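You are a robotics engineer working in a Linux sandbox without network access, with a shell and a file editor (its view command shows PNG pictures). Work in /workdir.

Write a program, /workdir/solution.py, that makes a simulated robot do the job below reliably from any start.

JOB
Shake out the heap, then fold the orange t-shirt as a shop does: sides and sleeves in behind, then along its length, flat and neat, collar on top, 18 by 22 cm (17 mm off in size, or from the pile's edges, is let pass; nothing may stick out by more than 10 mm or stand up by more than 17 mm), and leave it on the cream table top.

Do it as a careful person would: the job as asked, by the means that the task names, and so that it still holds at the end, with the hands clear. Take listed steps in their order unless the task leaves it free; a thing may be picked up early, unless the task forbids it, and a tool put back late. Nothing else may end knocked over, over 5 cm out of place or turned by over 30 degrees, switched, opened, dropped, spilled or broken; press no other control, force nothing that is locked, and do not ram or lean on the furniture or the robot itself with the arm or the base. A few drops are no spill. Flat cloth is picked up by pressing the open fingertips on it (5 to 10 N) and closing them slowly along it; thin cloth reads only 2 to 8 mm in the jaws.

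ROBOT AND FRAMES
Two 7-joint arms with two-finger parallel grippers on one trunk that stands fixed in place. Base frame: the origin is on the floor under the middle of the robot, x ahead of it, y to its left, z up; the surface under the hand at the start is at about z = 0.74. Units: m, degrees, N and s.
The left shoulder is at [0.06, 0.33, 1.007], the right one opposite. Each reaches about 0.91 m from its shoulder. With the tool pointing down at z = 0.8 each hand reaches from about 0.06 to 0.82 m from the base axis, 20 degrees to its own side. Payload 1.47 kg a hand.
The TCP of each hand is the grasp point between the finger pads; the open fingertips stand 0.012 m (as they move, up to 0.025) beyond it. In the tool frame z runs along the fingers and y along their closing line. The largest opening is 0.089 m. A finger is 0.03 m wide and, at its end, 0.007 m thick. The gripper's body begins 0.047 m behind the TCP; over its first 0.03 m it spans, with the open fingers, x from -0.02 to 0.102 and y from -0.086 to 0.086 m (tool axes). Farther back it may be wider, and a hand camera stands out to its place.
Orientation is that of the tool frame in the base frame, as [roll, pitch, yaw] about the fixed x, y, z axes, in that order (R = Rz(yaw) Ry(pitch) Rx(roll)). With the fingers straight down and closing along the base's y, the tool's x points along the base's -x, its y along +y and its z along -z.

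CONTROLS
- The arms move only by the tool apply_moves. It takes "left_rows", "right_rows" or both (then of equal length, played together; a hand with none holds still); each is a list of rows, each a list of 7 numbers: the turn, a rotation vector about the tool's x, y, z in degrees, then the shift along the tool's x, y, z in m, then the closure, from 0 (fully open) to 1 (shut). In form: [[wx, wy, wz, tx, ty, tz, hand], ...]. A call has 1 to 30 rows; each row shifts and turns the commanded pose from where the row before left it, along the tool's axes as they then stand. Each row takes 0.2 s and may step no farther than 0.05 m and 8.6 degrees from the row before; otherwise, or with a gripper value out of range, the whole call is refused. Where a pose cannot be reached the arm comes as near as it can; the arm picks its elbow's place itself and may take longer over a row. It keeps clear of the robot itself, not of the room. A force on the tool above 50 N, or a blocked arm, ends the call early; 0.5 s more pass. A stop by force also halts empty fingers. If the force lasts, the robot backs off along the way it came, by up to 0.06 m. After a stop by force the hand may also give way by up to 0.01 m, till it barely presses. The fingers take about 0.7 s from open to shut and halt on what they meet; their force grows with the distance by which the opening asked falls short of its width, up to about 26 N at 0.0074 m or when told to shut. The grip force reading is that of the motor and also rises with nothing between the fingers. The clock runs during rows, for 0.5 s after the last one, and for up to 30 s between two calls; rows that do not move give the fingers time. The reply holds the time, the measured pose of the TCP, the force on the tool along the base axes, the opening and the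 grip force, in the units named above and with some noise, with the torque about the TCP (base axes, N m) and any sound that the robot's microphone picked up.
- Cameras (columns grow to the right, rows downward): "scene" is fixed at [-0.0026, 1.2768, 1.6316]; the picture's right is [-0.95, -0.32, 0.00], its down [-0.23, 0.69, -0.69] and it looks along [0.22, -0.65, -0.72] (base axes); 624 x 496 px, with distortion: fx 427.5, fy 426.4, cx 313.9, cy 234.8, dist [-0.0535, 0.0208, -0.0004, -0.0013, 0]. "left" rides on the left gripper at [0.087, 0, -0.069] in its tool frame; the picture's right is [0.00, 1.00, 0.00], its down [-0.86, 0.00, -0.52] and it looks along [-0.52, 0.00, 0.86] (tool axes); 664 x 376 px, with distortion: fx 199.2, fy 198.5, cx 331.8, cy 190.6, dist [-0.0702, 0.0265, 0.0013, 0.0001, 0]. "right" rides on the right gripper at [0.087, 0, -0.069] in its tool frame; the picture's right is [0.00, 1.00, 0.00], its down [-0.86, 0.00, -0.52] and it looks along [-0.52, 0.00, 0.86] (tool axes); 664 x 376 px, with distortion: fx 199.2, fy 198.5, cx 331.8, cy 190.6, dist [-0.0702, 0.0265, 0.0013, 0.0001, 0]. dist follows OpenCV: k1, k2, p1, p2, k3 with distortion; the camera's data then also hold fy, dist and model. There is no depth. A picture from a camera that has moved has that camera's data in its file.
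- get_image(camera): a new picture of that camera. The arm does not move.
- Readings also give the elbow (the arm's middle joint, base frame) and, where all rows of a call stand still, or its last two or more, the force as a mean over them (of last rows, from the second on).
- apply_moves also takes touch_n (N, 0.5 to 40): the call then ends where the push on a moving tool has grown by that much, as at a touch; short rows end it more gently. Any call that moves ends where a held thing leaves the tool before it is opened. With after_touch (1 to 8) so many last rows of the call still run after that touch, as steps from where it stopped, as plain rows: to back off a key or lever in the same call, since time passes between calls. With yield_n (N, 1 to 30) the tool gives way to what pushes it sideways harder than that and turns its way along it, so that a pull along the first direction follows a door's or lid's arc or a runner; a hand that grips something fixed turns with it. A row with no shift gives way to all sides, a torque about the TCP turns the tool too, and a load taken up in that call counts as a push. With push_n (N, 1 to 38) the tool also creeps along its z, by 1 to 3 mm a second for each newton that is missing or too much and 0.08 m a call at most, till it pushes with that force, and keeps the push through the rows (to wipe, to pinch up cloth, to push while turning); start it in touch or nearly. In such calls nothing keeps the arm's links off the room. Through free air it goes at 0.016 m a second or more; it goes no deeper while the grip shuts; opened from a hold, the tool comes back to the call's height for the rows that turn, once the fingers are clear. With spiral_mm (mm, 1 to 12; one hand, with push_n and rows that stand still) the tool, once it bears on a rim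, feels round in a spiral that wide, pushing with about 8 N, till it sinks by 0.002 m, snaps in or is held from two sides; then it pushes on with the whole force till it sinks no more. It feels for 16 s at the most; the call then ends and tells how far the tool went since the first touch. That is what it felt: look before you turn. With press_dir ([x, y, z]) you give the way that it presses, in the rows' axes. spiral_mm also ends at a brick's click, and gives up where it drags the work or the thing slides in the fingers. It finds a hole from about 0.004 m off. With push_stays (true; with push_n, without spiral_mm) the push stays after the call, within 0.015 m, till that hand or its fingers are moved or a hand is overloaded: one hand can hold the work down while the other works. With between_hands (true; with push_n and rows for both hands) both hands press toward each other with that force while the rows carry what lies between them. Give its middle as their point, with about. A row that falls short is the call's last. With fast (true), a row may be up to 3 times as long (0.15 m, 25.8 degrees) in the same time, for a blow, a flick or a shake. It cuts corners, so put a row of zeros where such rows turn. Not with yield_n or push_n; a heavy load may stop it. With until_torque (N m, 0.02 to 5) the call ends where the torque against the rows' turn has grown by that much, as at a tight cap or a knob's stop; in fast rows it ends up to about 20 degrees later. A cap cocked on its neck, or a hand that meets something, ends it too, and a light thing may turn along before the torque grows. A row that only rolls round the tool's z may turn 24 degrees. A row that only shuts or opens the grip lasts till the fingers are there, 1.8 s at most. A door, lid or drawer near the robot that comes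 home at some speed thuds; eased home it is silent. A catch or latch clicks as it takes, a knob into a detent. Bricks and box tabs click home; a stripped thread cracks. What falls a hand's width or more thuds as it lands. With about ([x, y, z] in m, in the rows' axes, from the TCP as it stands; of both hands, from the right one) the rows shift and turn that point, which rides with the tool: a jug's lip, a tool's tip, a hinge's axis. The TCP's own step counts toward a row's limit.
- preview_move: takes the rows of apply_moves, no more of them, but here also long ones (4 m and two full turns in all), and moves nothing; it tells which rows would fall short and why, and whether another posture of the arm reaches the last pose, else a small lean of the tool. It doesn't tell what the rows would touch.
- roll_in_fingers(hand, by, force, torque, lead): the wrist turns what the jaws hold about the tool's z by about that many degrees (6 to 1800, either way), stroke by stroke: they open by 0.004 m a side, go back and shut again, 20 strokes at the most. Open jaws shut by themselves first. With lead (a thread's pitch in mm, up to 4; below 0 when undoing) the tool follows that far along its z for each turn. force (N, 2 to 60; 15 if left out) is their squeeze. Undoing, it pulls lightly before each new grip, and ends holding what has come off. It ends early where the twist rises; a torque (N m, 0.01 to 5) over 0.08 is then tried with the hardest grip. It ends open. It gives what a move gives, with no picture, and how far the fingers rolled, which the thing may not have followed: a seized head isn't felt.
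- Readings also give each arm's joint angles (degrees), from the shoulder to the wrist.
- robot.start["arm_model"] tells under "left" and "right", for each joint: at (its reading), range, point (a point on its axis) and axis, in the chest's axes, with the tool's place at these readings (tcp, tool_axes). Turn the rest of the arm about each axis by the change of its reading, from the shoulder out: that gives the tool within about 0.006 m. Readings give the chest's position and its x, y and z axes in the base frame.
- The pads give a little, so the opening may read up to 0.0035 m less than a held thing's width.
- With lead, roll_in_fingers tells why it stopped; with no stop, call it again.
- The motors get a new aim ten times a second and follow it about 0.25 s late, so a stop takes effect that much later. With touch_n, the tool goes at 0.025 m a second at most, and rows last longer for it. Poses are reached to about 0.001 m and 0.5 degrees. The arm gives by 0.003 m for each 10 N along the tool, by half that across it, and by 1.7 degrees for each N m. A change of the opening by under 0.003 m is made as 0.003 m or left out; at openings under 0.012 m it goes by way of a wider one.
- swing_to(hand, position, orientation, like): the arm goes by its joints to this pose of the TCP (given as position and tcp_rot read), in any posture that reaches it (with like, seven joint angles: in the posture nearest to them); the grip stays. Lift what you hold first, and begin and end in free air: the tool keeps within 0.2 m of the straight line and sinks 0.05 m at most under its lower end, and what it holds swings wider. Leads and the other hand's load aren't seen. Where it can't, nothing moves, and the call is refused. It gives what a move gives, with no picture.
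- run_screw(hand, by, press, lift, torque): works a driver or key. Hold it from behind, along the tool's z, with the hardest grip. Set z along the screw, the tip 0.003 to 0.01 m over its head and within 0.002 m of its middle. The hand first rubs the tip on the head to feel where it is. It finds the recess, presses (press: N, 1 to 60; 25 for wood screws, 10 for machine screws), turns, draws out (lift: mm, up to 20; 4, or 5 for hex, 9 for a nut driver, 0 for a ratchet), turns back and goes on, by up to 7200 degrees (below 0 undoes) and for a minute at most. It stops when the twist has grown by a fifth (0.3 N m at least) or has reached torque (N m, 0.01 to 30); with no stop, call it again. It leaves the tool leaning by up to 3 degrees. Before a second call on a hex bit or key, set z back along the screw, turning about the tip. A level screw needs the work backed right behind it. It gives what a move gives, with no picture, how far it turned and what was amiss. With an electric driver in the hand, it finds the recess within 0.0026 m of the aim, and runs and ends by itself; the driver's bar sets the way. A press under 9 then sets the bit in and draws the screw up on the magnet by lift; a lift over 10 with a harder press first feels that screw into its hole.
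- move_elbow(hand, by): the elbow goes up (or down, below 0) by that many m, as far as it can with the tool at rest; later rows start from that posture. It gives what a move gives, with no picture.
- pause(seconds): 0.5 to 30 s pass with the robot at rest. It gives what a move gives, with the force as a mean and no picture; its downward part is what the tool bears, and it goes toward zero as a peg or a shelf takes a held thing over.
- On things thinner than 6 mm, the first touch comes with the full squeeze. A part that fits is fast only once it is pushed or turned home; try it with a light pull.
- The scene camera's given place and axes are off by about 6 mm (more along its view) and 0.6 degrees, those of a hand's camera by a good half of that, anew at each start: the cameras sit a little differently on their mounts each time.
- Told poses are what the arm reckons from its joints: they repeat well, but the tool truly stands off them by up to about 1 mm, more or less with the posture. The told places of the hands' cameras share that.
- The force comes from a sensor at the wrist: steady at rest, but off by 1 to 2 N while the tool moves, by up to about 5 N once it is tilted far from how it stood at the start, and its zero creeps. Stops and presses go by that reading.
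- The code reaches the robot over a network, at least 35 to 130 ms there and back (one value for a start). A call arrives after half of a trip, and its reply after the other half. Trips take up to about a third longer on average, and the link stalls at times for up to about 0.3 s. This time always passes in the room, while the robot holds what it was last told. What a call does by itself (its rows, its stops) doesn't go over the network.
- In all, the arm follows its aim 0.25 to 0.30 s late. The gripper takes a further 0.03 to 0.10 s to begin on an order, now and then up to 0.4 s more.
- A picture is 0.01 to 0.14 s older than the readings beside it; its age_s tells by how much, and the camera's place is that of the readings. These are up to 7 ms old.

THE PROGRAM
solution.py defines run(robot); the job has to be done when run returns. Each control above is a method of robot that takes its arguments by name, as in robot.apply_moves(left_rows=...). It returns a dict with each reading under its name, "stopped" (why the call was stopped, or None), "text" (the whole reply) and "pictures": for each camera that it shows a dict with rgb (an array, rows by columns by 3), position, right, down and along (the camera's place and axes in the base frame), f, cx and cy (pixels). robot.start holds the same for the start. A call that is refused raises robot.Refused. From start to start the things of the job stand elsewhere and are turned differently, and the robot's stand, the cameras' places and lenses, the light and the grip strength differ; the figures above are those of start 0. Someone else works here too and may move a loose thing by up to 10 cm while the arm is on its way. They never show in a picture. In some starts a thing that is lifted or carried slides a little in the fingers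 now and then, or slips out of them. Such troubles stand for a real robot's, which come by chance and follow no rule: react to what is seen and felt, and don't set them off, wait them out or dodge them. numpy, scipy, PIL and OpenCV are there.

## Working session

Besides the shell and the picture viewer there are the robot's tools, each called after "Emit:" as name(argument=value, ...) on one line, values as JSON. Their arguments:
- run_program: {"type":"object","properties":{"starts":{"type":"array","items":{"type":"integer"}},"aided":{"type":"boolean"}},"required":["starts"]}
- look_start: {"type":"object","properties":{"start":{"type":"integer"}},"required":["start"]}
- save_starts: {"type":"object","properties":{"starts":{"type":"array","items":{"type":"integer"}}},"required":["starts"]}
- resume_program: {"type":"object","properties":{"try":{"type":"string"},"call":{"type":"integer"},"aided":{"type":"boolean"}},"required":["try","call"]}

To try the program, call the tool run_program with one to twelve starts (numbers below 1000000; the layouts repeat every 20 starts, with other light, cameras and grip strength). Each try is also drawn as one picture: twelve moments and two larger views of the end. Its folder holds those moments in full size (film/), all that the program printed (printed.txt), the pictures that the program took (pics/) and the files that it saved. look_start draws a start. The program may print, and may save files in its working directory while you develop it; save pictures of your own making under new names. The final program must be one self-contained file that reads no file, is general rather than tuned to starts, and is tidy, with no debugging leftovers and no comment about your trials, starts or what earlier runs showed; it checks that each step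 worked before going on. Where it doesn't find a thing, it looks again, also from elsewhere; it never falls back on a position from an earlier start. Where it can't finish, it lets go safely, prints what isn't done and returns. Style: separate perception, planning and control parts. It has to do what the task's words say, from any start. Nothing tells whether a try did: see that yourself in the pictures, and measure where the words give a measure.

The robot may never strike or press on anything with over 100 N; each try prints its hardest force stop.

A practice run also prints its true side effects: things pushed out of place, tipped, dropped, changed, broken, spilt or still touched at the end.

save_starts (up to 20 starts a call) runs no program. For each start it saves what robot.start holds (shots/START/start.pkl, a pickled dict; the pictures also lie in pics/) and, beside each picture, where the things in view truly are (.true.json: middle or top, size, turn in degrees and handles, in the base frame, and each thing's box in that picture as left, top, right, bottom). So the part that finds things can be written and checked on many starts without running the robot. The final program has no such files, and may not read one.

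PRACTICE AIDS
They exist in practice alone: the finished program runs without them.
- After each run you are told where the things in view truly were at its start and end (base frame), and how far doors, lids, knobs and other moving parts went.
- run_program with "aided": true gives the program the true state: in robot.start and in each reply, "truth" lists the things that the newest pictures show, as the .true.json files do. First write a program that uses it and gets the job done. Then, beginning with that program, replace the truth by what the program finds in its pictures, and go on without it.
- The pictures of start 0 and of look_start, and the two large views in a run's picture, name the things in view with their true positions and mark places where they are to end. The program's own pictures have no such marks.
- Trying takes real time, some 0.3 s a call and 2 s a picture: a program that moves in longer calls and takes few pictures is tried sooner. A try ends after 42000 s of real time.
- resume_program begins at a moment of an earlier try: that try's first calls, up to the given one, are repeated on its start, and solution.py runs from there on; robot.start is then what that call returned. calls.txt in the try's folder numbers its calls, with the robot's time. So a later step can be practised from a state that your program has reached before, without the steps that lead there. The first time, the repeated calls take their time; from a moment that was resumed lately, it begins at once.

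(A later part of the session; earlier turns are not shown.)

```bash
cd /workdir; cat src/3_planning.py
```

```text
# ---------------------------------------------------------------------------------------------
# Planning
# ---------------------------------------------------------------------------------------------

# Where both arms reach what they need: for the open shirt, the second side fold, and the fold along the length.
OPEN_PLACE = Frame(np.array([0.388, 0.12]), 75.0)
SIDE_FOLD_PLACE = Frame(np.array([0.33, 0.11]), 77.0)
LENGTH_FOLD_PLACE = Frame(np.array([0.304, -0.128]), 81.0)
PILE_PLACE = np.array([0.37, 0.07])
REACH = {"left": (0.2, 0.76), "right": (0.22, 0.765)}

# The hand's body seen from above, as the centres of discs: (toward the camera, along the closing line).
HAND_DISCS = np.array([(0, -0.06), (0, -0.03), (0, 0), (0, 0.03), (0, 0.06), (0.04, 0), (0.075, -0.02), (0.075, 0.02)])
DISC_RADIUS = 0.038

HEM_LINE = np.array([(0, -0.1), (0, 0.1)])
COLLAR_LINE = np.vstack([FOLDED_HALF[1:] * [1, -1], FOLDED_HALF[:0:-1]])
SEAM_LINE = np.array([HEM + [0.05, 0], ARMPIT - [0.03, 0]])
SLEEVE_LINE = np.array([(CUFF + SLEEVE) / 2, SLEEVE, (SLEEVE + SHOULDER) / 2])
SHOULDER_LINE = np.array([(SLEEVE + 3 * SHOULDER) / 4, SHOULDER, (SHOULDER + NECK) / 2])
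CREASE_LINE = np.array([(0.02, PILE_WIDTH / 2), (0.39, PILE_WIDTH / 2)])
HEM_PART = np.array([(0, -0.08), HEM, HEM + [0.15, 0]])
COLLAR_PART = np.array([NECK * [1, -1], NAPE * [1, -1], NAPE, NECK, SHOULDER, (3 * SHOULDER + SLEEVE) / 4])
FOLDED_HEM_PART = np.array([(0, -0.08), FOLDED_HALF[0], FOLDED_HALF[0] + [0.15, 0]])
FOLDED_COLLAR_PART = np.array([NECK * [1, -1], NAPE * [1, -1], NAPE, NECK, FOLDED_HALF[1], FOLDED_HALF[1] - [0.1, 0]])


@dataclass(frozen=True)
class Grip:
    """A place on the cloth's edge, the way from it into the cloth, how much is taken, the heading of the
    hand's camera, how wide the fingers are set down, and by what angle they point inward."""
    edge: np.ndarray
    inward: np.ndarray
    bite: float = 0.03
    facing: float = 0.0
    gape: float = 0.05
    tilt: float = 0.0

    @property
    def point(self):
        return self.edge + self.bite * self.inward


@dataclass(frozen=True)
class Laying:
    """Where the hands end, the way in which the cloth trails from them, how far it hangs from each,
    how far it is drawn over the table, and the height at which it is let go. The pace tells, for some
    lengths laid, what share of the drag is still to come."""
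    ends: dict
    way: np.ndarray
    depths: dict
    drag: float = 0.035
    floor: float = 0.008
    pace: tuple = ((0.04, 0.1),)

    def turn_from(self, points):
        line = heading(self.ends["left"] - self.ends["right"])
        return nearest_turn(line - heading(points["left"] - points["right"]), 0)


@dataclass(frozen=True)
class SideLay:
    """How to take the shirt along one side, shake it, and lay it into a frame, with so many folds then."""
    grips: dict
    shakes: list
    laying: Laying
    goal: Frame
    folds: int
    kind: str


@dataclass(frozen=True)
class SideFold:
    """The grips on one side of the shirt, and their places once that side is drawn smooth and folded in."""
    grips: dict
    starts: dict
    targets: dict


def tub_clearance(view, grip):
    return sample(view.to_tub, Frame(grip.edge, grip.facing).place(HAND_DISCS)).min() - DISC_RADIUS


def can_take(view, hand, grip):
    low, high = REACH[hand]
    return (low < radius(hand, grip.point) < high and sample(view.to_border, [grip.point])[0] > 0.008
            and tub_clearance(view, grip) > 0)


def arms_apart(points):
    """Whether each hand keeps away from under the other arm."""
    return all(np.linalg.norm(np.linspace(BASE[other][:2], points[other], 30) - points[hand], axis=1).min() > 0.17
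               for hand, other in (HANDS, HANDS[::-1]))


def can_take_both(view, grips):
    return (all(can_take(view, hand, grip) for hand, grip in grips.items())
            and arms_apart({hand: grip.point for hand, grip in grips.items()}))


def faced(view, hand, grip, end=None, turn=0.0):
    """The grip with its camera on the side that spares the wrist's travel, turned a little if that clears the tub."""
    start, finish = bearing(hand, grip.point), bearing(hand, grip.point if end is None else end)

    def strain(option):
        travel = max(abs(option.facing - start), abs(option.facing + turn - finish))
        return (travel + 1000 * (travel > 165) + 400 * (option.inward @ grip.inward < 0.99)
                + 20000 * max(0.01 - tub_clearance(view, option), 0) + 1000 * (tub_clearance(view, option) < 0))

    ways = [heading(grip.inward) + twist for twist in (0, -35, 35)]
    return min((replace(grip, inward=unit(way), facing=nearest_turn(way + side, start))
                for way in ways for side in (90, -90)), key=strain)


def faced_for(view, grips, laying):
    """Both grips, faced for a laying; or None if they cannot be taken or turned that far."""
    turn = laying.turn_from({hand: grip.point for hand, grip in grips.items()})
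    grips = {hand: faced(view, hand, grip, laying.ends[hand], turn) for hand, grip in grips.items()}
    return grips if abs(turn) < 110 and can_take_both(view, grips) else None


def tip_grip(view, near, within=0.06):
    """A grip on the most slender tip of the outline around this place, if there is one."""
    return next((Grip(*tip, bite=0.028) for tip in view.tips() if length(tip[0] - near) < within), None)


def free_place(view, place, shape):
    """The place, shifted as little as keeps the shirt and the hands on its far side off the tub and the table's edge."""
    rim = resampled(shape, 0.015)

    def cost(offset):
        frame = Frame(place.origin + offset[:2], place.angle + offset[2])
        far_grips = [Grip(frame.place(tip * [1, -1]), frame.axes[1], facing=frame.angle) for tip in (HEM, SLEEVE)]
        tight = max(0, 0.015 - sample(view.to_border, frame.place(rim)).min())
        tight += max(0, 0.015 - min(tub_clearance(view, grip) for grip in far_grips))
        return 10 * tight + length(offset[:2]) + 0.004 * abs(offset[2]), frame

    offsets = np.mgrid[-0.02:0.021:0.01, -0.02:0.081:0.01, -4:9:2].reshape(3, -1).T
    return min(map(cost, offsets), key=lambda option: option[0])[1]


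def side_lay(view, kind, grips, held, trails, drag, folds=0, **manner):
    """The lay of a shirt that is held at these points of the pattern, or None if it cannot be taken so.
    It hangs toward each heading on the pattern in turn: to be shaken, and at last to be laid."""
    goal = free_place(view, (OPEN_PLACE, SIDE_FOLD_PLACE)[folds], SHAPES[folds])
    rim = goal.place(resampled(PATTERN, 0.015))
    while drag > 0.04 and sample(view.to_tub, rim - drag * goal.axes[1]).min() < 0.005:
        drag -= 0.01
    *shakes, laying = (Laying({hand: goal.place(held[hand]) for hand in HANDS}, unit(trail) @ goal.axes,
                              {hand: ((PATTERN - held[hand]) @ unit(trail)).max() for hand in HANDS},
                              drag, **manner) for trail in trails)
    grips = faced_for(view, grips, laying)
    return grips and SideLay(grips, shakes, laying, goal, folds, kind)


def plan_lay_by_shoulder(view, frame, side):
    """Takes a shoulder and the hem corner below it, and shakes the rest of the shirt loose."""
    mirror = np.array([1, side])
    top, miss = fit_part(view, COLLAR_PART * mirror, frame)
    hem = tip_grip(view, top.place(HEM * mirror), 0.13)
    if miss > 0.02 or hem is None or view.miss(top, SEAM_LINE * mirror) > 0.052:
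        return None
    inward = (unit(-150) * mirror) @ top.axes
    grips = dict(left=Grip(view.edge(top.place(SHOULDER * mirror), -inward), inward, 0.028), right=hem)
    span = np.clip(length(grips["left"].point - hem.point) + 0.008, 0.36, 0.39)
    held = dict(left=np.array([0.37, 0.122]), right=np.array([0.37 - span, 0.135]))
    return side_lay(view, "shoulder", grips, held, P["trails"], P["sho_drag"])


def plan_lay_by_crease(view, frame, folded):
    """Takes both ends of the first crease, found from the collar and the hem each. An open shirt has to lie
    face up: its far side then hangs down behind and comes to lie folded in. If that side is folded in
    already, the shirt is only laid anew."""
    if folded:
        side, parts = 1, [fit_part(view, line, frame) for line in (FOLDED_COLLAR_PART, FOLDED_HEM_PART)]
    else:
        side, parts = -1, [fit_neck(view, frame), fit_part(view, HEM_PART * [1, -1], frame)]
    ends = dict(left=np.array([0.39, PILE_WIDTH / 2 + P["out"]]), right=np.array([0.03, PILE_WIDTH / 2]))
    grips = {}
    for hand, (part, miss), limit in zip(HANDS, parts, (0.017, 0.025)):
        NOTE("crease?", hand, side, folded, round(miss, 3))
        if miss > limit:
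            return None
        place, inward = part.place(ends[hand] * [1, side]), -side * part.axes[1]
        edge = view.edge(place - 0.005 * inward, -inward, 0.025) if folded else place
        grips[hand] = Grip(edge, inward, P["bite"], gape=0.05 if folded else 2 * P["bite"])
    if not 0.29 < length(grips["left"].edge - grips["right"].edge) < 0.375:
        return None
    held = dict(left=np.array([0.39 + P["taut"], PILE_WIDTH / 2 - P["bite"]]), right=ends["right"] - [0, P["bite"]])
    return side_lay(view, "crease", grips, held, [-90] * (1 + P["shake"]), P["drag"], folds=1, floor=0.012, pace=P["pace"])


def plan_side_lay(view, frame):
    """The next lay on the way to the first fold, or None. Taking the far side turns the shirt over."""
    plan = view.shows_print and plan_lay_by_crease(view, frame, folded=False)
    for side in (1, -1) if view.shows_print else (-1, 1):
        plan = plan or plan_lay_by_shoulder(view, frame, side)
    return plan


def spread_laying(span):
    """A laying for cloth held by any two tips."""
    right = np.array([0.26, 0.05])
    return Laying(dict(left=right + [0, span], right=right), unit(0), dict(left=0.36, right=0.36))


def plan_diagonal(view, frame):
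    """Grips on a hem corner and the opposite sleeve, for a shirt whose shoulders lie tucked over; or None."""
    body = [HEM_LINE, SEAM_LINE, SEAM_LINE * [1, -1]]
    if max(view.miss(frame, line) for line in body) > 0.02 or view.miss(frame, COLLAR_LINE) < 0.05:
        return None
    for side in (1, -1):
        grips = dict(left=tip_grip(view, frame.place(SLEEVE * [1, -side]), 0.1), right=tip_grip(view, frame.place(HEM * [1, side])))
        grips = all(grips.values()) and faced_for(view, grips, spread_laying(0.46))
        if grips:
            return grips
    return None


def plan_first_grip(view, frame, shunned, tries, bite):
    """The left hand's grip on a sleeve, or else on the tip farthest from some places, or on the most
    slender one; after fruitless tries, on another one."""
    grips = [Grip(*tip, bite=bite) for tip in view.tips()]
    grips.sort(key=lambda grip: -min((length(grip.edge - place) for place in shunned), default=0))
    grips += [Grip(point, direction(view.centre - point), 0.04) for point in resampled(view.outline, 0.08)]
    if frame is not None:
        sleeves = [frame.place(SLEEVE * [1, side]) for side in (1, -1) if view.miss(frame, SLEEVE_LINE * [1, side]) < 0.03]
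        grips = [grip for grip in (tip_grip(view, sleeve) for sleeve in sleeves) if grip] + grips
    grips = [grip for grip in (faced(view, "left", grip) for grip in grips) if can_take(view, "left", grip)]
    if not grips:
        raise Mishap("no edge of the shirt is within reach")
    return grips[tries // 2 % len(grips)]


def plan_second_grip(view, first):
    """The right hand's grip on the far end of the cloth that trails from the left."""
    grips = [faced(view, "right", Grip(*tip, bite=0.028)) for tip in view.tips()] if view.found else []
    grips = [grip for grip in grips if length(grip.edge - first) > 0.25 and can_take(view, "right", grip)]
    if not grips:
        raise Mishap("the shirt's free end is not within reach")
    return max(grips, key=lambda grip: length(grip.edge - first))


def room_wanted(view, frame):
    """How far the strip has to be drawn toward its collar, so that the pile lies well on the table."""
    shifts = np.arange(0, 0.115, 0.005)
    room = [sample(view.to_border, frame.place([(shift, -PILE_WIDTH / 2), (shift, 0)])).min() for shift in shifts]
    return next((shift for shift, free in zip(shifts, room) if free > 0.035), shifts[-1])


def lies_as(view, frame, folds, slack):
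    """Whether the cloth lies neatly as it should after one or both side folds; `slack` widens the limits.
    Where the hem may hang over the table's end, only the rest counts."""
    limits = [(COLLAR_LINE, 0.012 + 0.005 * folds), (CREASE_LINE, 0.017)]
    far_side = [(SEAM_LINE, 0.015), (SLEEVE_LINE, P["slv"]), (SHOULDER_LINE, P["sh"])] if folds == 1 else [(CREASE_LINE, 0.017)]
    limits += [(line * [1, -1], limit) for line, limit in far_side]
    if folds == 2 and room_wanted(view, frame) > 0.03:
        return all(view.miss(frame, np.maximum(line, (0.08, -1))) < 1.3 * slack * limit for line, limit in limits)
    limits.append((HEM_LINE * [1, 0.8], 0.011 + 0.003 * folds))
    return (all(view.miss(frame, line) < slack * limit for line, limit in limits)
            and view.excess(frame, SHAPES[folds]) < slack * (P["exc"] if folds == 1 else 0.025))


def plan_side_fold(view, frame):
    """How to fold the far side in by its sleeve tip and hem corner, or None if they cannot be taken.
    The sleeve is first swung out to its proper place, and the far crease follows the near one."""
    (along, inward), facing = frame.axes, nearest_turn(frame.angle, 0)
    hem = view.corner(frame.place(HEM * [1, -1]), direction(-inward - along))
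    sleeve = view.corner(frame.place(SLEEVE * [1, -1]), direction(0.6 * along - inward), 0.07)
    grips = dict(left=Grip(view.edge(sleeve - 0.005 * along, -inward), inward, facing=facing),
                 right=Grip(view.edge(hem + 0.014 * along, -inward), inward, facing=facing))
    span = length(sleeve - fit_neck(view, frame)[0].place(NECK * [1, -1])) + 0.004
    proper = frame.place((NECK + min(span, length(SLEEVE - NECK)) * direction(SLEEVE - NECK)) * [1, -1])
    starts, targets = dict(left=grips["left"].point + P["tug"] * (proper - sleeve), right=grips["right"].point), {}
    NOTE("tug", np.round(span, 3), np.round((proper - sleeve) @ frame.axes.T, 3))
    for hand, stretch in zip(HANDS, ((0.28, 0.39), (0.02, 0.15))):
        level, across = frame.local(starts[hand])
        near = PILE_WIDTH / 2 + view.offset(frame, [(place, PILE_WIDTH / 2) for place in stretch], (0, 1))
        targets[hand] = frame.place([level, 2 * (near - P["strip"]) - across])
    usable = (abs(nearest_turn(frame.angle - SIDE_FOLD_PLACE.angle, 0)) < 25 and can_take_both(view, grips)
              and frame.local(grips["left"].edge)[1] < -0.2)
    return SideFold(grips, starts, targets) if usable else None


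def shoulder_grips(view, frame):
    """Both corners of the strip's collar end, with the cameras turned away from each other.
    The left one is taken square to the shoulder's slope, which spares its wrist."""
    along, slope = frame.axes[0], frame.angle + 22
    near, far = (view.edge(frame.place([0.425, across]), along, 0.02) for across in (0.07, -0.072))
    return dict(left=Grip(near + 0.015 * unit(slope + 90), -unit(slope), 0.04, nearest_turn(slope + 90, -90), P["gape"][0], P["tilt"][0]),
                right=Grip(far, -along, P["rbite"], nearest_turn(frame.angle - 90, 0), P["gape"][1], P["tilt"][1]))


def can_fold_length(frame):
    return (radius("right", frame.place([0.41, -0.07])) < 0.724 and radius("left", frame.place([0.385, 0.065])) > 0.232
            and abs(nearest_turn(frame.angle - LENGTH_FOLD_PLACE.angle, 0)) < 8
            and length(frame.origin - LENGTH_FOLD_PLACE.origin) < 0.04)


def plan_length_fold(view, frame, grips):
    """The grips' places, in the shirt's frame, that bring each of the collar's points onto the hem's line."""
    targets = {}
    for hand, side in zip(HANDS, (1, -1)):
        collar = frame.local(view.corner(frame.place(NECK * [1, side]), frame.axes[0], 0.02))[0]
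        targets[hand] = frame.local(grips[hand].point) * [-1, 1] + [collar + P["short"], 0]
    return targets


def follow_hem(view, frame):
    """How far each hand's half of the hem lies off its place in the frame."""
    near, far = (view.offset(frame, np.array([(0.03, side), (0.1, side)]) * [1, PILE_WIDTH / 2], (0, side)) for side in (1, -1))
    return {hand: np.array([-view.offset(frame, [(0, 0.02 * side), (0, 0.08 * side)], (-1, 0)), (near - far) / 2])
            for hand, side in zip(HANDS, (1, -1))}


def lies_at_edge(view):
    return sample(view.to_border, view.outline).min() < P["margin"] and length(view.centre - PILE_PLACE) > 0.03


def flaw_of_pile(view):
    """What is wrong with the folded shirt, or None."""
    if not view.shows_print:
        return "the shirt's front is not on top"
    width, long, out, short = measure_pile(view)
    NOTE("pile", *np.round([width, long, out, short], 3))
    if short > 0.017:
        return f"the collar lies {1000 * short:.0f} mm short of the pile's edge"
    if max(abs(width - PILE_WIDTH), abs(long - PILE_LENGTH)) > 0.019:
        return f"the folded shirt measures {100 * width:.1f} by {100 * long:.1f} cm"
    if out > 0.014:
        return f"a part of the folded shirt sticks out by {1000 * out:.0f} mm"
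    return None
```

```bash
cd /workdir; cat src/4_control.py
```

```text
# ---------------------------------------------------------------------------------------------
# Control
# ---------------------------------------------------------------------------------------------

UPRIGHT = (0, 0)
PARK = dict(left=dict(xy=(0.35, 0.72), z=0.3, facing=60, lean=UPRIGHT, width=OPEN),
            right=dict(xy=(0.3, -0.25), z=0.3, facing=30, lean=UPRIGHT, width=OPEN))


class Moved(Mishap):
    """The shirt no longer lies where it was seen."""


class Motion:
    """A chain of straight legs for one or both hands, played in as few calls as possible."""

    def __init__(self, arms, fast):
        self.arms, self.fast = arms, fast
        self.paths = {hand: [arms.aim[hand]] for hand in HANDS}
        self.moving = set()

    def to(self, step=0.045, rows=1, **changes):
        """Adds a leg. A hand's change holds fields of its Pose, a shift `by` or a `turn`."""
        scale, goals = 2.8 if self.fast else 1.0, {}
        for hand in HANDS:
            start = goal = self.paths[hand][-1]
            if hand in changes:
                change = {name: np.asarray(value, float) for name, value in changes[hand].items()}
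                shift, turn = change.pop("by", np.zeros(3)), change.pop("turn", 0)
                goal = replace(start, **change)
                goal = replace(goal, xy=goal.xy + shift[:2], z=goal.z + shift[2], facing=goal.facing + turn)
                goal = leaned_to_reach(hand, goal)
                self.moving.add(hand)
            angle = np.hypot(goal.facing - start.facing, length(goal.lean - start.lean))
            rows = max(rows, length(goal.position - start.position) / (step * scale), angle / (7.4 * scale))
            goals[hand] = goal
        rows = int(np.ceil(rows - 1e-6))
        for hand, goal in goals.items():
            start = self.paths[hand][-1]
            self.paths[hand] += [start.toward(goal, k / rows) for k in range(1, rows + 1)]
        return self

    def all(self, hands, step=0.045, rows=1, **change):
        return self.to(step, rows, **{hand: change for hand in hands})

    def dwell(self, hands):
        """Gives the fingers a moment."""
        return self.all(hands, turn=0.7).all(hands, turn=-0.7)

    def attempt(self, **options):
        """Plays the legs and returns whether every hand came to their end."""
        paths = {hand: self.paths[hand][1:] for hand in HANDS if hand in self.moving}
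        return self.arms.play(paths, dict(options, fast=True) if self.fast else options)

    def run(self, **options):
        if not self.attempt(**options):
            raise Mishap(self.arms.reading["stopped"] or "a hand fell short of its aim")


class Arms:
    """The robot, with each hand's last aim and the place where it last held the cloth."""

    def __init__(self, robot):
        self.robot, self.reading, self.held_at = robot, robot.start, {}
        self.aim = {hand: self.measured(hand, OPEN if self.opening(hand) > 0.02 else 0.0) for hand in HANDS}

    @property
    def elapsed(self):
        return self.reading["clock"] - self.robot.start["clock"]

    def opening(self, hand):
        return self.reading[hand + "_width"]

    def holds(self, hand):
        return self.aim[hand].width < 0.001 and self.opening(hand) > 0.0008

    def measured(self, hand, width):
        position = np.array(self.reading[hand + "_position"], float)
        rotation = Rotation.from_euler("xyz", self.reading[hand + "_tcp_rot"], degrees=True)
        along = rotation.apply([0, 0, 1])
        lean = direction(along[:2]) * np.degrees(np.arccos(np.clip(-along[2], -1, 1)))
        upright = Rotation.from_rotvec([-lean[1], lean[0], 0], degrees=True) * rotation
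        facing = nearest_turn(heading(upright.apply([1, 0, 0])), bearing(hand, position[:2]))
        tip = position + FINGERTIP * along
        return Pose(tip[:2], tip[2] - TABLE_Z, facing, lean, width)

    def motion(self, fast=False):
        return Motion(self, fast)

    def rows(self, hand, path):
        rows, here = [], self.measured(hand, 0.0)
        for pose in path:
            back = here.rotation.inv()
            rows.append([float(v) for v in (*(back * pose.rotation).as_rotvec(degrees=True),
                                            *back.apply(pose.position - here.position),
                                            np.clip(1 - pose.width / OPEN, 0, 1))])
            here = pose
        return rows

    def play(self, paths, options):
        for first in range(0, len(next(iter(paths.values()))), 30):
            parts = {hand: path[first:first + 30] for hand, path in paths.items()}
            rows = {hand + "_rows": self.rows(hand, part) for hand, part in parts.items()}
            try:
                self.reading = self.robot.apply_moves(**rows, **options)
            except self.robot.Refused as refusal:
                self.aim = {hand: self.measured(hand, self.aim[hand].width) for hand in HANDS}
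                raise Mishap(f"a move was refused: {refusal}")
            if not all([self.follow(hand, part) for hand, part in parts.items()]) or self.reading["stopped"]:
                return False
        return True

    def follow(self, hand, path):
        """Sets the hand's aim to where it came along a path, and returns whether that is the path's end."""
        here = self.measured(hand, 0.0)

        def gap(pose):
            return length(pose.position - here.position) + (pose.rotation.inv() * here.rotation).magnitude() / 10

        arrived = gap(path[-1]) < 0.02
        reached = path[-1] if arrived else min([self.aim[hand], *path], key=gap)
        self.aim[hand] = reached if gap(reached) < 0.004 else replace(
            here, facing=nearest_turn(here.facing, reached.facing), width=reached.width)
        if self.holds(hand):
            self.held_at[hand] = here.xy
        return arrived

    def elbow_strays(self, hand):
        elbow = np.array(self.reading[hand + "_elbow"][:2]) - BASE[hand][:2]
        return abs(elbow @ unit(bearing(hand, self.aim[hand].xy) + 90)) > 0.09

    def raise_elbow(self, hand):
        """Swings the elbow up over the line from the shoulder to the hand, if it can be done."""
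        if self.aim[hand].z < 0.17:
            self.motion(fast=True).to(**{hand: dict(z=0.18)}).attempt()
        pose, side = self.aim[hand], 1 if hand == "right" else -1
        toward, far = bearing(hand, pose.xy), radius(hand, pose.xy)
        posture = [side * toward, 170 * far - 65, 0, 210 - 170 * far - 100 * pose.z, 0, 40 + 140 * pose.z,
                   side * (toward - pose.facing)]
        with suppress(self.robot.Refused):
            self.reading = self.robot.swing_to(hand=hand, position=pose.position.tolist(), like=[*map(float, posture)],
                                               orientation=pose.rotation.as_euler("xyz", degrees=True).tolist())
            self.follow(hand, [pose])

    def travel(self, hand, **aim):
        """Takes an empty hand through free air with its elbow up, and returns whether it arrived."""
        arrived = False
        for _ in range(2):
            if self.elbow_strays(hand):
                self.raise_elbow(hand)
            elif arrived:
                break
            arrived = self.motion(fast=True).to(**{hand: aim}).attempt()
        return arrived

    def picture(self, camera):
        picture = dict(self.robot.get_image(camera=camera)["pictures"][camera])
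        if camera in HANDS:
            picture["opening"] = self.opening(camera)
        return picture


def park(arms, hand):
    if length(arms.aim[hand].xy - PARK[hand]["xy"]) > 0.02:
        arms.travel(hand, **PARK[hand])


def look(arms, hand, centre, facing, height):
    """A picture from above a place, or from as near to it as the hand gets."""
    reach = np.clip(radius(hand, centre), 0.3, 0.66)
    xy = BASE[hand][:2] + reach * unit(bearing(hand, centre)) - 0.02 * unit(facing)
    arms.travel(hand, xy=xy, z=height - 0.11, facing=facing, lean=10 * unit(facing), width=OPEN)
    return arms.picture(hand)


def survey(arms, centre, height):
    """Two pictures from opposite sides, in which the errors of the camera's mount cancel."""
    park(arms, "right")
    facings = (90, -90) if arms.aim["left"].facing > 0 else (-90, 90)
    return [look(arms, "left", centre, facing, height) for facing in facings]


def check_hold(arms, hands):
    empty = [hand for hand in hands if not arms.holds(hand)]
    if empty:
        raise Mishap(f"the {empty[0]} hand holds no cloth")


def over(grip, z):
    """The aim that puts the open fingertips this high over a grip."""
    return dict(xy=grip.point - grip.gape / 2 * grip.inward, z=z - fingertip_rise(grip.gape), facing=grip.facing,
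                lean=grip.tilt * grip.inward * (z < 0.05), width=grip.gape)


def all_over(grips, z):
    return {hand: over(grip, z) for hand, grip in grips.items()}


def approach(arms, grips, view, heaped):
    """Brings the open hands over their grips, looks whether all is as it was, and lowers them onto the cloth:
    feeling their way where it is heaped or the tub is near."""
    for hand, aim in all_over(grips, 0.122).items():
        if not arms.travel(hand, **aim):
            raise Mishap(f"the {hand} hand did not reach the shirt")
    clearance = np.inf
    for hand, grip in grips.items():
        close = View([arms.picture(hand)])
        if not (view.confirmed or close.agrees_with(view, grip.edge)):
            raise Moved("the shirt has moved")
        clearance = min(clearance, tub_clearance(view, grip), tub_clearance(close, grip))
    if clearance < 0.03 or heaped:
        arms.motion().to(**all_over(grips, 0.087 if clearance < 0.03 else 0.036)).run()
        arms.motion().to(**all_over(grips, 0.013)).run(touch_n=12)
    arms.motion().to(**all_over(grips, 0.0047)).run()


def pinch(arms, grips, view, heaped=False):
    """Presses the open fingertips down across the edge and sweeps the outer one in to the inner one."""
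    approach(arms, grips, view, heaped)
    for again in (False, True, True):
        if again:
            grips = {hand: replace(grip, bite=grip.bite + 0.006) for hand, grip in grips.items()}
            motion = arms.motion().all(grips, by=(0, 0, 0.03)).to(rows=3, **all_over(grips, 0.04))
            motion.dwell(grips).to(**all_over(grips, 0.0047)).run()
        closing = {hand: dict(xy=grip.point, z=0.003, width=0) for hand, grip in grips.items()}
        arms.motion().all(grips, rows=2).to(rows=4, **closing).dwell(grips).run(push_n=7)
        grips = {hand: grip for hand, grip in grips.items() if not arms.holds(hand)}
        if not grips:
            return
    check_hold(arms, grips)


def release(arms, ways, sweep=0.03):
    """Opens each hand away from the cloth, so that the inner finger strokes the pinched edge flat."""
    def moved(far, up, **change):
        return {hand: dict(by=(*(far * way), up), **change) for hand, way in ways.items()}

    motion = arms.motion().to(rows=2, **moved(0.018, 0, width=0.04)).dwell(ways)
    if not motion.to(rows=2, **moved(sweep, 0.004)).all(ways, by=(0, 0, 0.09)).attempt():
        arms.motion().all(ways, rows=2, width=0.04).all(ways, z=0.1).run()


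def let_go(arms):
    """Puts down whatever the hands still hold, over the free part of the table, and lifts them clear."""
    for hand, spot in (("right", (0.40, 0.10)), ("left", (0.42, 0.42))):
        motion = arms.motion()
        if arms.holds(hand) and arms.aim[hand].z > 0.16:
            motion.to(**{hand: dict(xy=spot, lean=UPRIGHT)}).to(**{hand: dict(z=0.04, lean=UPRIGHT)})
        if arms.aim[hand].width < 0.02:
            motion.to(rows=2, **{hand: dict(width=0.05)}).dwell([hand])
        motion.to(**{hand: dict(z=max(motion.paths[hand][-1].z, 0.15))}).attempt()


def shake(arms, hands, way, times=2):
    motion = arms.motion(fast=True)
    for stroke in (0.12, -0.12) * times:
        motion.all(hands, by=(*(stroke * way), 0)).all(hands)
    motion.run()
    check_hold(arms, hands)


def hang(laying, ahead, above, laid=0.0, **change):
    """The hands' aims when so much of the hanging cloth has been laid."""
    hanging = {hand: max(laying.depths[hand] - laid, 0) for hand in HANDS}
    return {hand: dict(xy=laying.ends[hand] + (hanging[hand] + ahead) * laying.way, z=hanging[hand] + above,
                       lean=UPRIGHT, **change) for hand in HANDS}


def lift(arms, laying, shaken=True):
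    turn = laying.turn_from({hand: arms.aim[hand].xy for hand in HANDS})
    motion = arms.motion().all(HANDS, by=(0, 0, 0.1)).to(**hang(laying, -0.1, 0.05, turn=turn))
    (motion if shaken else motion.to(**hang(laying, laying.drag, 0.05))).run()
    check_hold(arms, HANDS)


def lay(arms, laying):
    """Sets the hanging cloth's lower edge down and draws the rest flat toward the robot."""
    motion = arms.motion().to(**hang(laying, laying.drag, 0.05)).to(**hang(laying, laying.drag, 0.02))
    for laid, share in laying.pace:
        motion.to(**hang(laying, 0.025 + share * (laying.drag - 0.025), 0.015, laid))
    for laid in sorted(laying.depths.values()):
        motion.to(**hang(laying, 0.025, laying.floor + 0.007, laid))
    motion.to(rows=2, **hang(laying, 0, laying.floor, laid=1)).run()
    middle = (laying.ends["left"] + laying.ends["right"]) / 2 + 0.15 * laying.way
    closing = {hand: unit(arms.aim[hand].facing + 90) for hand in HANDS}
    release(arms, {hand: way * np.sign(way @ (laying.ends[hand] - middle)) for hand, way in closing.items()})


def lay_by_side(arms, view, plan):
    pinch(arms, plan.grips, view)
    lift(arms, (plan.shakes + [plan.laying])[0], shaken=bool(plan.shakes))
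    for count, laying in enumerate(plan.shakes):
        if count:
            arms.motion().to(**hang(laying, -0.1, 0.05)).run()
        shake(arms, HANDS, laying.way, 1)
    lay(arms, plan.laying)


def spread(arms):
    """Lifts the cloth by the two tips held, draws it taut, shakes it and lays it out."""
    span = length(arms.aim["left"].xy - arms.aim["right"].xy) - 0.01
    lift(arms, spread_laying(span))
    arms.motion().to(left=dict(by=(0, max(0.51 - span, 0.005), 0))).attempt(touch_n=2.0)
    laying = spread_laying(length(arms.aim["left"].xy - arms.aim["right"].xy) - 0.008)
    arms.motion().to(**hang(laying, -0.1, 0.05)).run()
    shake(arms, HANDS, laying.way)
    lay(arms, laying)


def shake_out(arms, view, grip):
    """Shakes the shirt out by one tip, trails it over the table, and spreads it by that tip and the farthest."""
    pinch(arms, dict(left=grip), view, heaped=True)
    arms.motion().to(left=dict(z=0.24)).to(left=dict(xy=(0.42, 0.2), z=0.54, facing=0, lean=UPRIGHT)).run()
    shake(arms, ["left"], unit(0))
    arms.motion().to(left=dict(xy=(0.40, 0.08))).to(left=dict(xy=(0.40, 0.60), z=0.036, lean=UPRIGHT)
                                                    ).to(rows=2, left=dict(xy=(0.40, 0.64), z=0.021)).run()
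    check_hold(arms, ["left"])
    trailing = View([look(arms, "right", (0.40, 0.22), -10, 0.42)])
    trailing.confirmed = True
    pinch(arms, dict(right=plan_second_grip(trailing, arms.aim["left"].xy)), trailing, heaped=True)
    spread(arms)


def carry(arms, waypoints, way_back):
    """Takes both hands along waypoints. If one loses the cloth, the other puts it back where it lay."""
    motion = arms.motion()
    for waypoint in waypoints:
        motion.to(**waypoint)
    if motion.attempt() and all(map(arms.holds, HANDS)):
        return
    holding = [hand for hand in HANDS if arms.holds(hand)]
    if holding:
        motion = arms.motion().all(HANDS, by=(0, 0, 0.03))
        motion.to(**{hand: dict(xy=grip.point, z=0.012 if hand in holding else 0.06, facing=grip.facing, lean=UPRIGHT)
                     for hand, grip in way_back.items()}).run()
        release(arms, {hand: -grip.inward for hand, grip in way_back.items()})
    raise Mishap("the cloth slipped during a fold")


def fold_side(arms, view, plan):
    grips, targets = plan.grips, plan.targets
    pinch(arms, grips, view)
    heights = dict(left=0.014, right=0.011)
    arc = [{hand: dict(xy=start + (1 - np.cos(t)) / 2 * (targets[hand] - start), lean=UPRIGHT,
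                       z=max(heights[hand] * min(1, 2 * t / np.pi) + 0.4 * np.sin(t) * length(targets[hand] - start), 0.009))
            for hand, start in plan.starts.items()} for t in np.linspace(0, np.pi, 11)]
    carry(arms, arc[:1] + arc[:7], grips)
    carry(arms, arc[7:], grips)
    release(arms, {hand: grip.inward for hand, grip in grips.items()}, sweep=0.015)


def slide(arms, frame, goal, at, thickness):
    """Presses the right hand's fingertips on the folded shirt and draws it over the table into another frame."""
    turn = nearest_turn(goal.angle - frame.angle, 0)
    facing = nearest_turn(frame.angle, 45)
    if not arms.travel("right", xy=frame.place([at, 0]), z=0.1, facing=facing, lean=UPRIGHT, width=OPEN):
        raise Mishap("the right hand did not reach the shirt")
    arms.motion().to(right=dict(z=thickness - fingertip_rise(OPEN))).run()
    arms.motion().to(rows=3, right={}).to(step=0.02, right=dict(xy=goal.place([at, 0]), turn=turn)).run(push_n=4)
    arms.motion().to(right=dict(z=0.1)).run()


def smooth_collar(arms, frame, targets):
    """Lets go, sets the shut fingers behind the pinched edge, and strokes it flat by opening them."""
    way = -frame.axes[0]
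    motion = arms.motion().all(HANDS, rows=2, by=(*(0.008 * way), 0.003), width=0.03).dwell(HANDS).all(HANDS, by=(0, 0, 0.05))
    motion = PEEK(arms, motion)
    motion.to(rows=2, **{hand: dict(xy=frame.place(targets[hand] + [0.032, 0]), width=0,
                                    facing=nearest_turn(frame.angle + 90, arms.aim[hand].facing, 180)) for hand in HANDS})
    motion.to(**{hand: dict(z=P["smooth"], lean=arms.aim[hand].lean + P["slant"] * way) for hand in HANDS})
    for width in np.linspace(0.014, 0.084, 6):
        height = P["smooth"] + width / 2 * np.radians(P["slant"]) - fingertip_rise(width)
        motion.all(HANDS, by=(*(0.007 * way), 0), z=height, width=width)
    motion.dwell(HANDS).all(HANDS, by=(0, 0, 0.09)).run()


def fold_length(arms, view, frame):
    """Lays the strip's collar end over onto the hem, first drawing it back from the table's end if need be."""
    grips = shoulder_grips(view, frame)
    targets, back = plan_length_fold(view, frame, grips), room_wanted(view, frame)
    NOTE("back", back)
    pinch(arms, grips, view)
    starts = {hand: frame.local(grip.point) for hand, grip in grips.items()}
    twists = {hand: nearest_turn(heading(-grip.inward) - frame.angle, 0) for hand, grip in grips.items()}
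    frame = Frame(frame.place([back, 0]), frame.angle)

    def waypoint(share, z):
        strain = back * max(1 - 2 * share, 0)
        return {hand: dict(xy=frame.place(starts[hand] + share * (targets[hand] - starts[hand])), z=z,
                           facing=grips[hand].facing + twists[hand] * (8 * strain - 2 * share),
                           lean=np.array([250 * strain, apart * share]) @ frame.axes)
                for hand, apart in zip(HANDS, (-4, 4))}

    way_back = {hand: replace(grip, edge=grip.edge + back * frame.axes[0]) for hand, grip in grips.items()}
    carry(arms, [waypoint(share, z) for share, z in P["arc1"]], way_back)
    for hand, shift in follow_hem(View([arms.picture(hand) for hand in HANDS], 0.006), frame).items():
        NOTE("hem", hand, np.round(shift, 4))
        targets[hand] += shift
    carry(arms, [waypoint(share, z) for share, z in P["arc2"]], way_back)
    smooth_collar(arms, frame, targets)
    return frame
```

```bash
cd /workdir; cat tools/states.py; cat tools/sum.py; cat tools/build.sh; cat tools/sub.py; for k in 61 63 60 62 64; do echo == $k; grep '^##' runs/038_start$k/log.txt | cut -c1-170; done
```

```text
"""Montage of every survey of a run: python3 tools/states.py run [starts...]"""
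exec(open('/workdir/tools/lab.py').read())
import re
ims=[];lab=[];COLS=int(os.environ.get('COLS',8)); S=float(os.environ.get('S',0.48))
for d in runs(int(sys.argv[1])):
    no=d.split('start')[-1]
    if len(sys.argv)>2 and no not in sys.argv[2:]: continue
    lines=open(d+'/log.txt').read().split('\n'); last=[]
    for i,l in enumerate(lines):
        m=re.match(r'(\d+) pic left',l)
        if m: last.append(int(m[1]))
        if l.startswith('## state'):
            nxt=' '.join(''.join(x[3:].split()[:3])[:13] for x in lines[i+1:i+4] if x.startswith('## '))
            nxt=nxt.replace('Frame','').replace('sidelay','').replace('fold?','F').replace('(origin=','').replace('(o','').replace('(','')
            L=[load(d+f'/p{k:03d}_left.pkl') for k in last[-2:]]
            class V: pictures=[l[0] for l in L]
            ims.append(draw(V,box=(0.14,0.84,-0.15,0.68),s=S,t=L[-1][1])); lab.append(f'{no}@{last[-1]} {nxt}')
    while len(ims)%COLS: ims.append(np.zeros_like(ims[0])); lab.append('')
mont(ims,'/workdir/tmp/a.png',COLS,None,lab)
import sys,glob,re
for d in sorted(glob.glob(f'/workdir/runs/{int(sys.argv[1]):03d}_start*'),key=lambda d:int(d.split('start')[-1])):
    if len(sys.argv)>2 and d.split('start')[-1] not in sys.argv[2:]: continue
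    out=[]; n=t=0; real=0
    for l in open(d+'/log.txt'):
        m=re.match(r'(\d+) (?:apply|swing) \d*r (\d+)/\S+ t(\S+)',l)
        if m: n,t=int(m[1]),float(m[3]); real+=int(m[2])
        elif l.startswith('## '):
            w=l[3:].split()
            if w[0]=='state': continue
            if w[0]=='fold?': out.append(f"F{w[1]}{'+' if ' True ' in l else '-'}@{n}")
            elif w[0]=='side': out.append({'True':'slv','False':'sho','sleeve':'slv','shoulder':'sho','crease':'CR'}[w[2]]+f'@{n}')
            elif w[0]=='mishap': out.append(f"!{' '.join(w[1:4])}@{n}")
            elif w[0]=='pile': out.append(' '.join(w))
            elif w[0] not in ('hem','back','crease?','tug'): out.append(w[0]+f'@{n}')
    print(d.split('start')[-1],f't{t:.0f} real{real/60:.0f}m:',' '.join(out))
#!/bin/bash
cd /workdir; cat "$@" > solution.py; echo "BUILT = $(date +%s)" >> solution.py; python3 -m py_compile solution.py && echo built
def sub(f,a,b):
    s=open(f).read(); assert s.count(a)==1,(f,s.count(a),a); open(f,'w').write(s.replace(a,b))
P1,P2,P3,P4,P5=['/workdir/src/'+f for f in ('1_geometry.py','2_perception.py','3_planning.py','4_control.py','5_job.py')]
== 61
## state () 0.0287 False the shirt is not folded
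## shake out [] 0.028707999999999997 0
## state () 0.1075 True the shirt is not folded
## crease? left -1 False 0.014
## crease? right -1 False 0.006
## diagonal Frame(origin=array([0.5484628 , 0.27855047]), angle=180.0413981079561)
## state () 0.089 False the shirt is not folded
## side lay shoulder Frame(origin=array([0.388, 0.12 ]), angle=np.float64(75.0)) 0.07
## state (0,) 0.0962 True the shirt is not folded
## crease? left -1 False 0.008
## crease? right -1 False 0.025
## side lay shoulder Frame(origin=array([0.388, 0.12 ]), angle=np.float64(75.0)) 0.07
## state (0,) 0.1066 False the shirt is not folded
## side lay shoulder Frame(origin=array([0.388, 0.12 ]), angle=np.float64(75.0)) 0.07
## state (0,) 0.1058 True the shirt is not folded
## crease? left -1 False 0.003
## crease? right -1 False 0.007
## side lay crease Frame(origin=array([0.33, 0.11]), angle=np.float64(77.0)) 0.1
## state (1,) 0.0972 False the shirt is not folded
## fold? 1 Frame(origin=array([0.3234652 , 0.13688477]), angle=75.66961975876488) 1.0 False hem4 collar23 fold+8 seam-14 slv-73 sh-39 exc52
## crease? left 1 True 0.009
## crease? right 1 True 0.004
## side lay crease Frame(origin=array([0.33, 0.11]), angle=np.float64(77.0)) 0.1
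## state (1,) 0.1071 False the shirt is not folded
## fold? 1 Frame(origin=array([0.33685759, 0.11567555]), angle=79.04108462248577) 1.12 True hem7 collar10 fold+6 seam-7 slv-47 sh-17 exc36
## tug 0.184 [ 0.032 -0.014]
## state (2, 1) 0.0615 False the shirt is not folded
## fold? 2 Frame(origin=array([0.31770358, 0.12190022]), angle=80.83396433243279) 1.12 False hem28 collar44 fold+40 fold-6 exc41
## fold? 1 Frame(origin=array([0.33938789, 0.11378347]), angle=78.89755825493275) 1.12 False hem21 collar41 fold+6 seam-102 slv-186 sh-106 exc112
## shake out [Frame(origin=array([0.25012654, 0.14042704]), angle=81.33460679825679), Frame(origin=array([0.48958265, 0.51682475]), angle=-101.26487296297262)] 0.061512 0
## state () 0.0937 False the shirt is not folded
## shake out [Frame(origin=array([0.14094263, 0.43243268]), angle=-43.472567868761274)] 0.093748 0
== 63
## state () 0.0293 False the shirt is not folded
## shake out [] 0.029292 0
## state () 0.1095 True the shirt is not folded
## crease? left -1 False 0.015
## crease? right -1 False 0.009
## diagonal Frame(origin=array([0.5493048 , 0.28469907]), angle=-178.5293110492342)
## state () 0.0888 False the shirt is not folded
## side lay shoulder Frame(origin=array([0.388, 0.12 ]), angle=np.float64(75.0)) 0.07
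## state (0,) 0.1038 True the shirt is not folded
## crease? left -1 False 0.006
## crease? right -1 False 0.033
## side lay shoulder Frame(origin=array([0.388, 0.12 ]), angle=np.float64(75.0)) 0.07
## state (0,) 0.1119 False the shirt is not folded
## side lay shoulder Frame(origin=array([0.388, 0.12 ]), angle=np.float64(75.0)) 0.07
## state (0,) 0.1088 True the shirt is not folded
## crease? left -1 False 0.003
## crease? right -1 False 0.004
## side lay crease Frame(origin=array([0.33, 0.11]), angle=np.float64(77.0)) 0.1
## state (1,) 0.0982 False the shirt is not folded
## fold? 1 Frame(origin=array([0.33196978, 0.11850858]), angle=76.56181268675586) 1.0 False hem7 collar18 fold+8 seam-28 slv-64 sh-34 exc51
## crease? left 1 True 0.008
## crease? right 1 True 0.003
## side lay crease Frame(origin=array([0.33, 0.11]), angle=np.float64(77.0)) 0.1
## state (1,) 0.1048 False the shirt is not folded
## fold? 1 Frame(origin=array([0.33501794, 0.1104662 ]), angle=76.77545024014323) 1.12 False hem7 collar9 fold+6 seam-21 slv-36 sh-17 exc31
## side lay shoulder Frame(origin=array([0.388, 0.12 ]), angle=np.float64(75.0)) 0.07
## state (0,) 0.1109 True the shirt is not folded
## crease? left -1 False 0.005
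## crease? right -1 False 0.005
## side lay crease Frame(origin=array([0.33, 0.11]), angle=np.float64(77.0)) 0.1
## state (1,) 0.0972 False the shirt is not folded
## fold? 1 Frame(origin=array([0.32435148, 0.11511608]), angle=76.12957310411753) 1.24 False hem4 collar20 fold+7 seam-31 slv-56 sh-37 exc49
## crease? left 1 True 0.012
## crease? right 1 True 0.003
## side lay crease Frame(origin=array([0.33, 0.11]), angle=np.float64(77.0)) 0.1
## state (1,) 0.1016 False the shirt is not folded
## fold? 1 Frame(origin=array([0.32767204, 0.11269467]), angle=75.65470408240003) 1.3599999999999999 False hem4 collar17 fold+5 seam-22 slv-46 sh-28 exc41
## side lay shoulder Frame(origin=array([0.388, 0.12 ]), angle=np.float64(75.0)) 0.07
## state (0,) 0.1077 True the shirt is not folded
## crease? left -1 False 0.004
## crease? right -1 False 0.004
## side lay crease Frame(origin=array([0.33, 0.11]), angle=np.float64(77.0)) 0.1
== 60
## state () 0.0296 False the shirt is not folded
## shake out [] 0.029571999999999998 0
## state () 0.1158 True the shirt is not folded
## crease? left -1 False 0.019
## diagonal Frame(origin=array([0.54893188, 0.28710626]), angle=178.67047626350197)
## state () 0.0915 False the shirt is not folded
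## side lay shoulder Frame(origin=array([0.388, 0.12 ]), angle=np.float64(75.0)) 0.07
## state (0,) 0.1084 True the shirt is not folded
## crease? left -1 False 0.009
## crease? right -1 False 0.007
## side lay crease Frame(origin=array([0.33, 0.11]), angle=np.float64(77.0)) 0.1
## state (1,) 0.1107 False the shirt is not folded
## fold? 1 Frame(origin=array([0.32218214, 0.11314334]), angle=75.10127670067) 1.0 True hem4 collar12 fold+5 seam-4 slv-4 sh-2 exc12
## tug 0.24 [ 0.003 -0.002]
## state (2, 1) 0.0739 False the shirt is not folded
## fold? 2 Frame(origin=array([0.32586515, 0.11280006]), angle=75.19956734887741) 1.0 True hem9 collar10 fold+7 fold-6 exc11
## state (2,) 0.0747 False the shirt is not folded
## fold? 2 Frame(origin=array([ 0.30408286, -0.12833006]), angle=81.13984772871906) 1.3 True hem7 collar13 fold+6 fold-5 exc12
## back 0.015
## hem left [-0.0098 -0.001 ]
## hem right [-0.01  -0.001]
## pile 0.177 0.211 0.004 0.016
## verdict None
## state (3,) 0.0354 True None
## draw in
## pile 0.178 0.211 0.004 0.017
## verdict None
## state (3,) 0.0356 True None
== 62
## state () 0.0296 False the shirt is not folded
## shake out [] 0.029627999999999998 0
## state () 0.106 False the shirt is not folded
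## side lay shoulder Frame(origin=array([0.388, 0.12 ]), angle=np.float64(75.0)) 0.07
## state (0,) 0.1163 True the shirt is not folded
## crease? left -1 False 0.004
## crease? right -1 False 0.002
## side lay crease Frame(origin=array([0.33, 0.11]), angle=np.float64(77.0)) 0.1
## state (1,) 0.1159 False the shirt is not folded
## fold? 1 Frame(origin=array([0.31928814, 0.11339882]), angle=75.57515099481856) 1.0 True hem2 collar10 fold+5 seam-8 slv-9 sh-6 exc17
## tug 0.222 [ 0.009 -0.006]
## state (2, 1) 0.076 False the shirt is not folded
## fold? 2 Frame(origin=array([0.31930075, 0.11183537]), angle=75.84567475328676) 1.0 True hem5 collar12 fold+3 fold-3 exc12
## state (2,) 0.076 False the shirt is not folded
## fold? 2 Frame(origin=array([ 0.30411877, -0.12432214]), angle=81.44118203528141) 1.3 True hem6 collar12 fold+3 fold-3 exc11
## back 0.0
## hem left [ 0.009 -0.001]
## hem right [ 0.0012 -0.001 ]
## pile 0.189 0.218 0.004 0.021
## verdict the collar lies 21 mm short of the pile's edge
## state (3,) 0.0389 True the collar lies 21 mm short of the pile's edge
## shake out [] 0.038883999999999995 0
## state () 0.0958 False the shirt is not folded
## shake out [Frame(origin=array([0.13698784, 0.42402158]), angle=-37.11409628273483)] 0.095792 0
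## state () 0.1081 True the shirt is not folded
## crease? left -1 False 0.004
## crease? right -1 False 0.077
## side lay shoulder Frame(origin=array([0.388, 0.12 ]), angle=np.float64(75.0)) 0.07
## state (0,) 0.1235 False the shirt is not folded
## side lay shoulder Frame(origin=array([0.388, 0.12 ]), angle=np.float64(75.0)) 0.07
== 64
## state () 0.0296 False the shirt is not folded
## shake out [] 0.029567999999999997 0
## state () 0.1113 True the shirt is not folded
## crease? left -1 False 0.018
## diagonal Frame(origin=array([0.55440231, 0.28800454]), angle=182.2178755803286)
## state () 0.0916 False the shirt is not folded
## side lay shoulder Frame(origin=array([0.378, 0.11 ]), angle=np.float64(75.0)) 0.05
## state (0,) 0.1112 True the shirt is not folded
## crease? left -1 False 0.009
## crease? right -1 False 0.002
## side lay crease Frame(origin=array([0.33, 0.11]), angle=np.float64(77.0)) 0.1
## state (1,) 0.1093 False the shirt is not folded
## fold? 1 Frame(origin=array([0.33172819, 0.11380911]), angle=77.67717378513649) 1.0 True hem4 collar16 fold+9 seam-7 slv-10 sh-2 exc14
## tug 0.232 [-0.    -0.013]
## state (2, 1) 0.0732 False the shirt is not folded
## fold? 2 Frame(origin=array([0.33984921, 0.11322886]), angle=78.49516125714183) 1.0 True hem6 collar10 fold+7 fold-8 exc10
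## state (2,) 0.0738 False the shirt is not folded
## fold? 2 Frame(origin=array([ 0.30716933, -0.12798842]), angle=80.97852139813021) 1.3 True hem6 collar12 fold+6 fold-8 exc11
## back 0.06
## hem left [-0.011   0.0056]
## hem right [-0.012   0.0056]
## pile 0.179 0.215 0.003 0.02
## verdict the collar lies 20 mm short of the pile's edge
## state (3,) 0.0368 True the collar lies 20 mm short of the pile's edge
## shake out [] 0.036784 0
## state () 0.0898 False the shirt is not folded
## shake out [Frame(origin=array([0.11933626, 0.42680063]), angle=-43.75725770766742)] 0.089768 0
```

```bash
cd /workdir; python3 tools/sum.py 38; python3 tools/sum.py 37 2>/dev/null| head -20;  python3 tools/sum.py 36 | head -20; python3 tools/sum.py 35; COLS=8 S=0.5 python3 tools/states.py 38 61 63 60 64 65 66
```

```text
60 t287 real94m: shake@6 diagonal@39 sho@69 CR@86 F1+@104 F2+@118 F2+@127 pile 0.177 0.211 0.004 0.016 verdict@153 draw@153 pile 0.178 0.211 0.004 0.017 verdict@171
61 t398 real133m: shake@8 diagonal@36 sho@64 sho@81 sho@100 CR@117 F1-@133 CR@133 F1+@147 F2-@163 F1-@163 shake@163 shake@198
62 t412 real132m: shake@5 sho@44 CR@61 F1+@75 F2+@91 F2+@102 pile 0.189 0.218 0.004 0.021 verdict@128 shake@128 shake@161 sho@202 sho@219
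63 t407 real130m: shake@7 diagonal@40 sho@68 sho@85 sho@104 CR@121 F1-@135 CR@135 F1-@149 sho@149 CR@168 F1-@182 CR@182 F1-@196 sho@196 CR@213
64 t400 real134m: shake@5 diagonal@35 sho@65 CR@82 F1+@100 F2+@114 F2+@123 pile 0.179 0.215 0.003 0.02 verdict@149 shake@149 shake@188
65 t399 real133m: shake@5 sho@42 CR@64 F1+@78 F2+@94 F2+@105 pile 0.187 0.211 0.004 0.016 verdict@131 draw@131 pile 0.187 0.213 0.004 0.017 verdict@145 shake@145 shake@176 sho@210
66 t379 real133m: shake@6 sho@43 CR@60 F1+@74 F2+@90 F2+@101 pile 0.18 0.208 0.006 0.008 verdict@127 shake@127 shake@160 sho@194 CR@211
69 t400 real134m: shake@5 sho@44 CR@61 F1+@75 F2+@91 F2+@102 pile 0.181 0.215 0.005 0.022 verdict@128 shake@128 shake@163 diagonal@195 sho@227
71 t298 real96m: shake@6 diagonal@36 sho@66 CR@83 F1+@101 F2+@115 F2+@124 pile 0.175 0.209 0.002 0.013 verdict@150 draw@150 pile 0.178 0.212 0.004 0.016 verdict@166
75 t286 real93m: shake@8 diagonal@38 sho@70 CR@87 F1+@105 F2+@119 F2+@128 pile 0.177 0.208 0.005 0.011 verdict@154 draw@154 pile 0.177 0.209 0.005 0.012 verdict@170
78 t270 real98m: shake@7 diagonal@40 sho@61 CR@78 F1+@92 F2+@108 F2+@119 pile 0.177 0.207 0.002 0.01 verdict@145 draw@145 pile 0.177 0.208 0.003 0.011 verdict@161
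79 t224 real76m: shake@5 sho@42 CR@59 F1+@73 F2+@91 F2+@102 pile 0.176 0.206 0.008 0.007 verdict@128
54 t216 real8m: (0.5,@1 (0.7,@4 (0.88,@7 (1,@10 pile 0.173 0.204 0.004 -0.002 verdict@26 end@26
54 t215 real7m: (0.3,@1 (0.5,@3 (0.7,@5 (0.85,@7 (1,@9 pile 0.175 0.213 0.002 0.024 verdict@24 end@24
40 t265 real106m: shake@6 diagonal@35 sho@63 sho@80 sho@99 CR@116 F1-@130 CR@130
41 t261 real106m: shake@7 diagonal@36 sho@57 CR@74 F1+@88 F2+@104 F2+@115 pile 0.185 0.213 0.004 0.013 verdict@141 shake@141
42 t278 real104m: shake@9 sho@39 CR@56 F1-@72 CR@72 !stopped in row@79 F1-@89 CR@89 F1+@107 F2+@121 F2-@132 CR@132 !stopped in row@139 F1-@145 CR@145
43 t276 real104m: shake@6 sho@38 CR@60 F1+@78 F2+@92 F2+@101 pile 0.179 0.211 0.003 0.009 verdict@127 shake@127 !stopped in row@140 shake@152
45 t268 real105m: shake@5 sho@40 CR@59 F1+@73 F2+@91 F2+@102 pile 0.18 0.219 0.004 0.016 verdict@128 shake@128 !the shirt's free@137 shake@148
47 t268 real104m: shake@5 diagonal@34 sho@64 CR@81 F1+@99 F2+@113 F2+@122 pile 0.176 0.213 0.005 0.011 verdict@148 shake@148
48 t257 real104m: shake@7 sho@39 CR@56 F1+@72 F2+@86 shake@95 shake@122
50 t281 real104m: shake@7 sho@42 CR@59 F1+@75 F2+@89 F2+@98 pile 0.182 0.213 0.005 0.013 verdict@124 shake@124 !the shirt's free@133 shake@150
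53 t276 real107m: shake@6 diagonal@37 sho@65 CR@82 F1+@100 F2+@114 F2+@123 pile 0.184 0.212 0.008 0.008 verdict@149 shake@149
54 t263 real106m: shake@10 sho@36 CR@53 F1+@69 F2+@83 F2+@92 pile 0.196 0.206 0.011 -0.006 verdict@118 shake@118 !the shirt's free@127 shake@140
55 t268 real105m: shake@6 diagonal@35 shake@60 sho@92 sho@113 CR@130
57 t272 real104m: shake@5 sho@35 CR@57 F1+@71 F2+@87 F2+@98 pile 0.217 0.219 0.004 0.012 verdict@124 shake@124 shake@148
```

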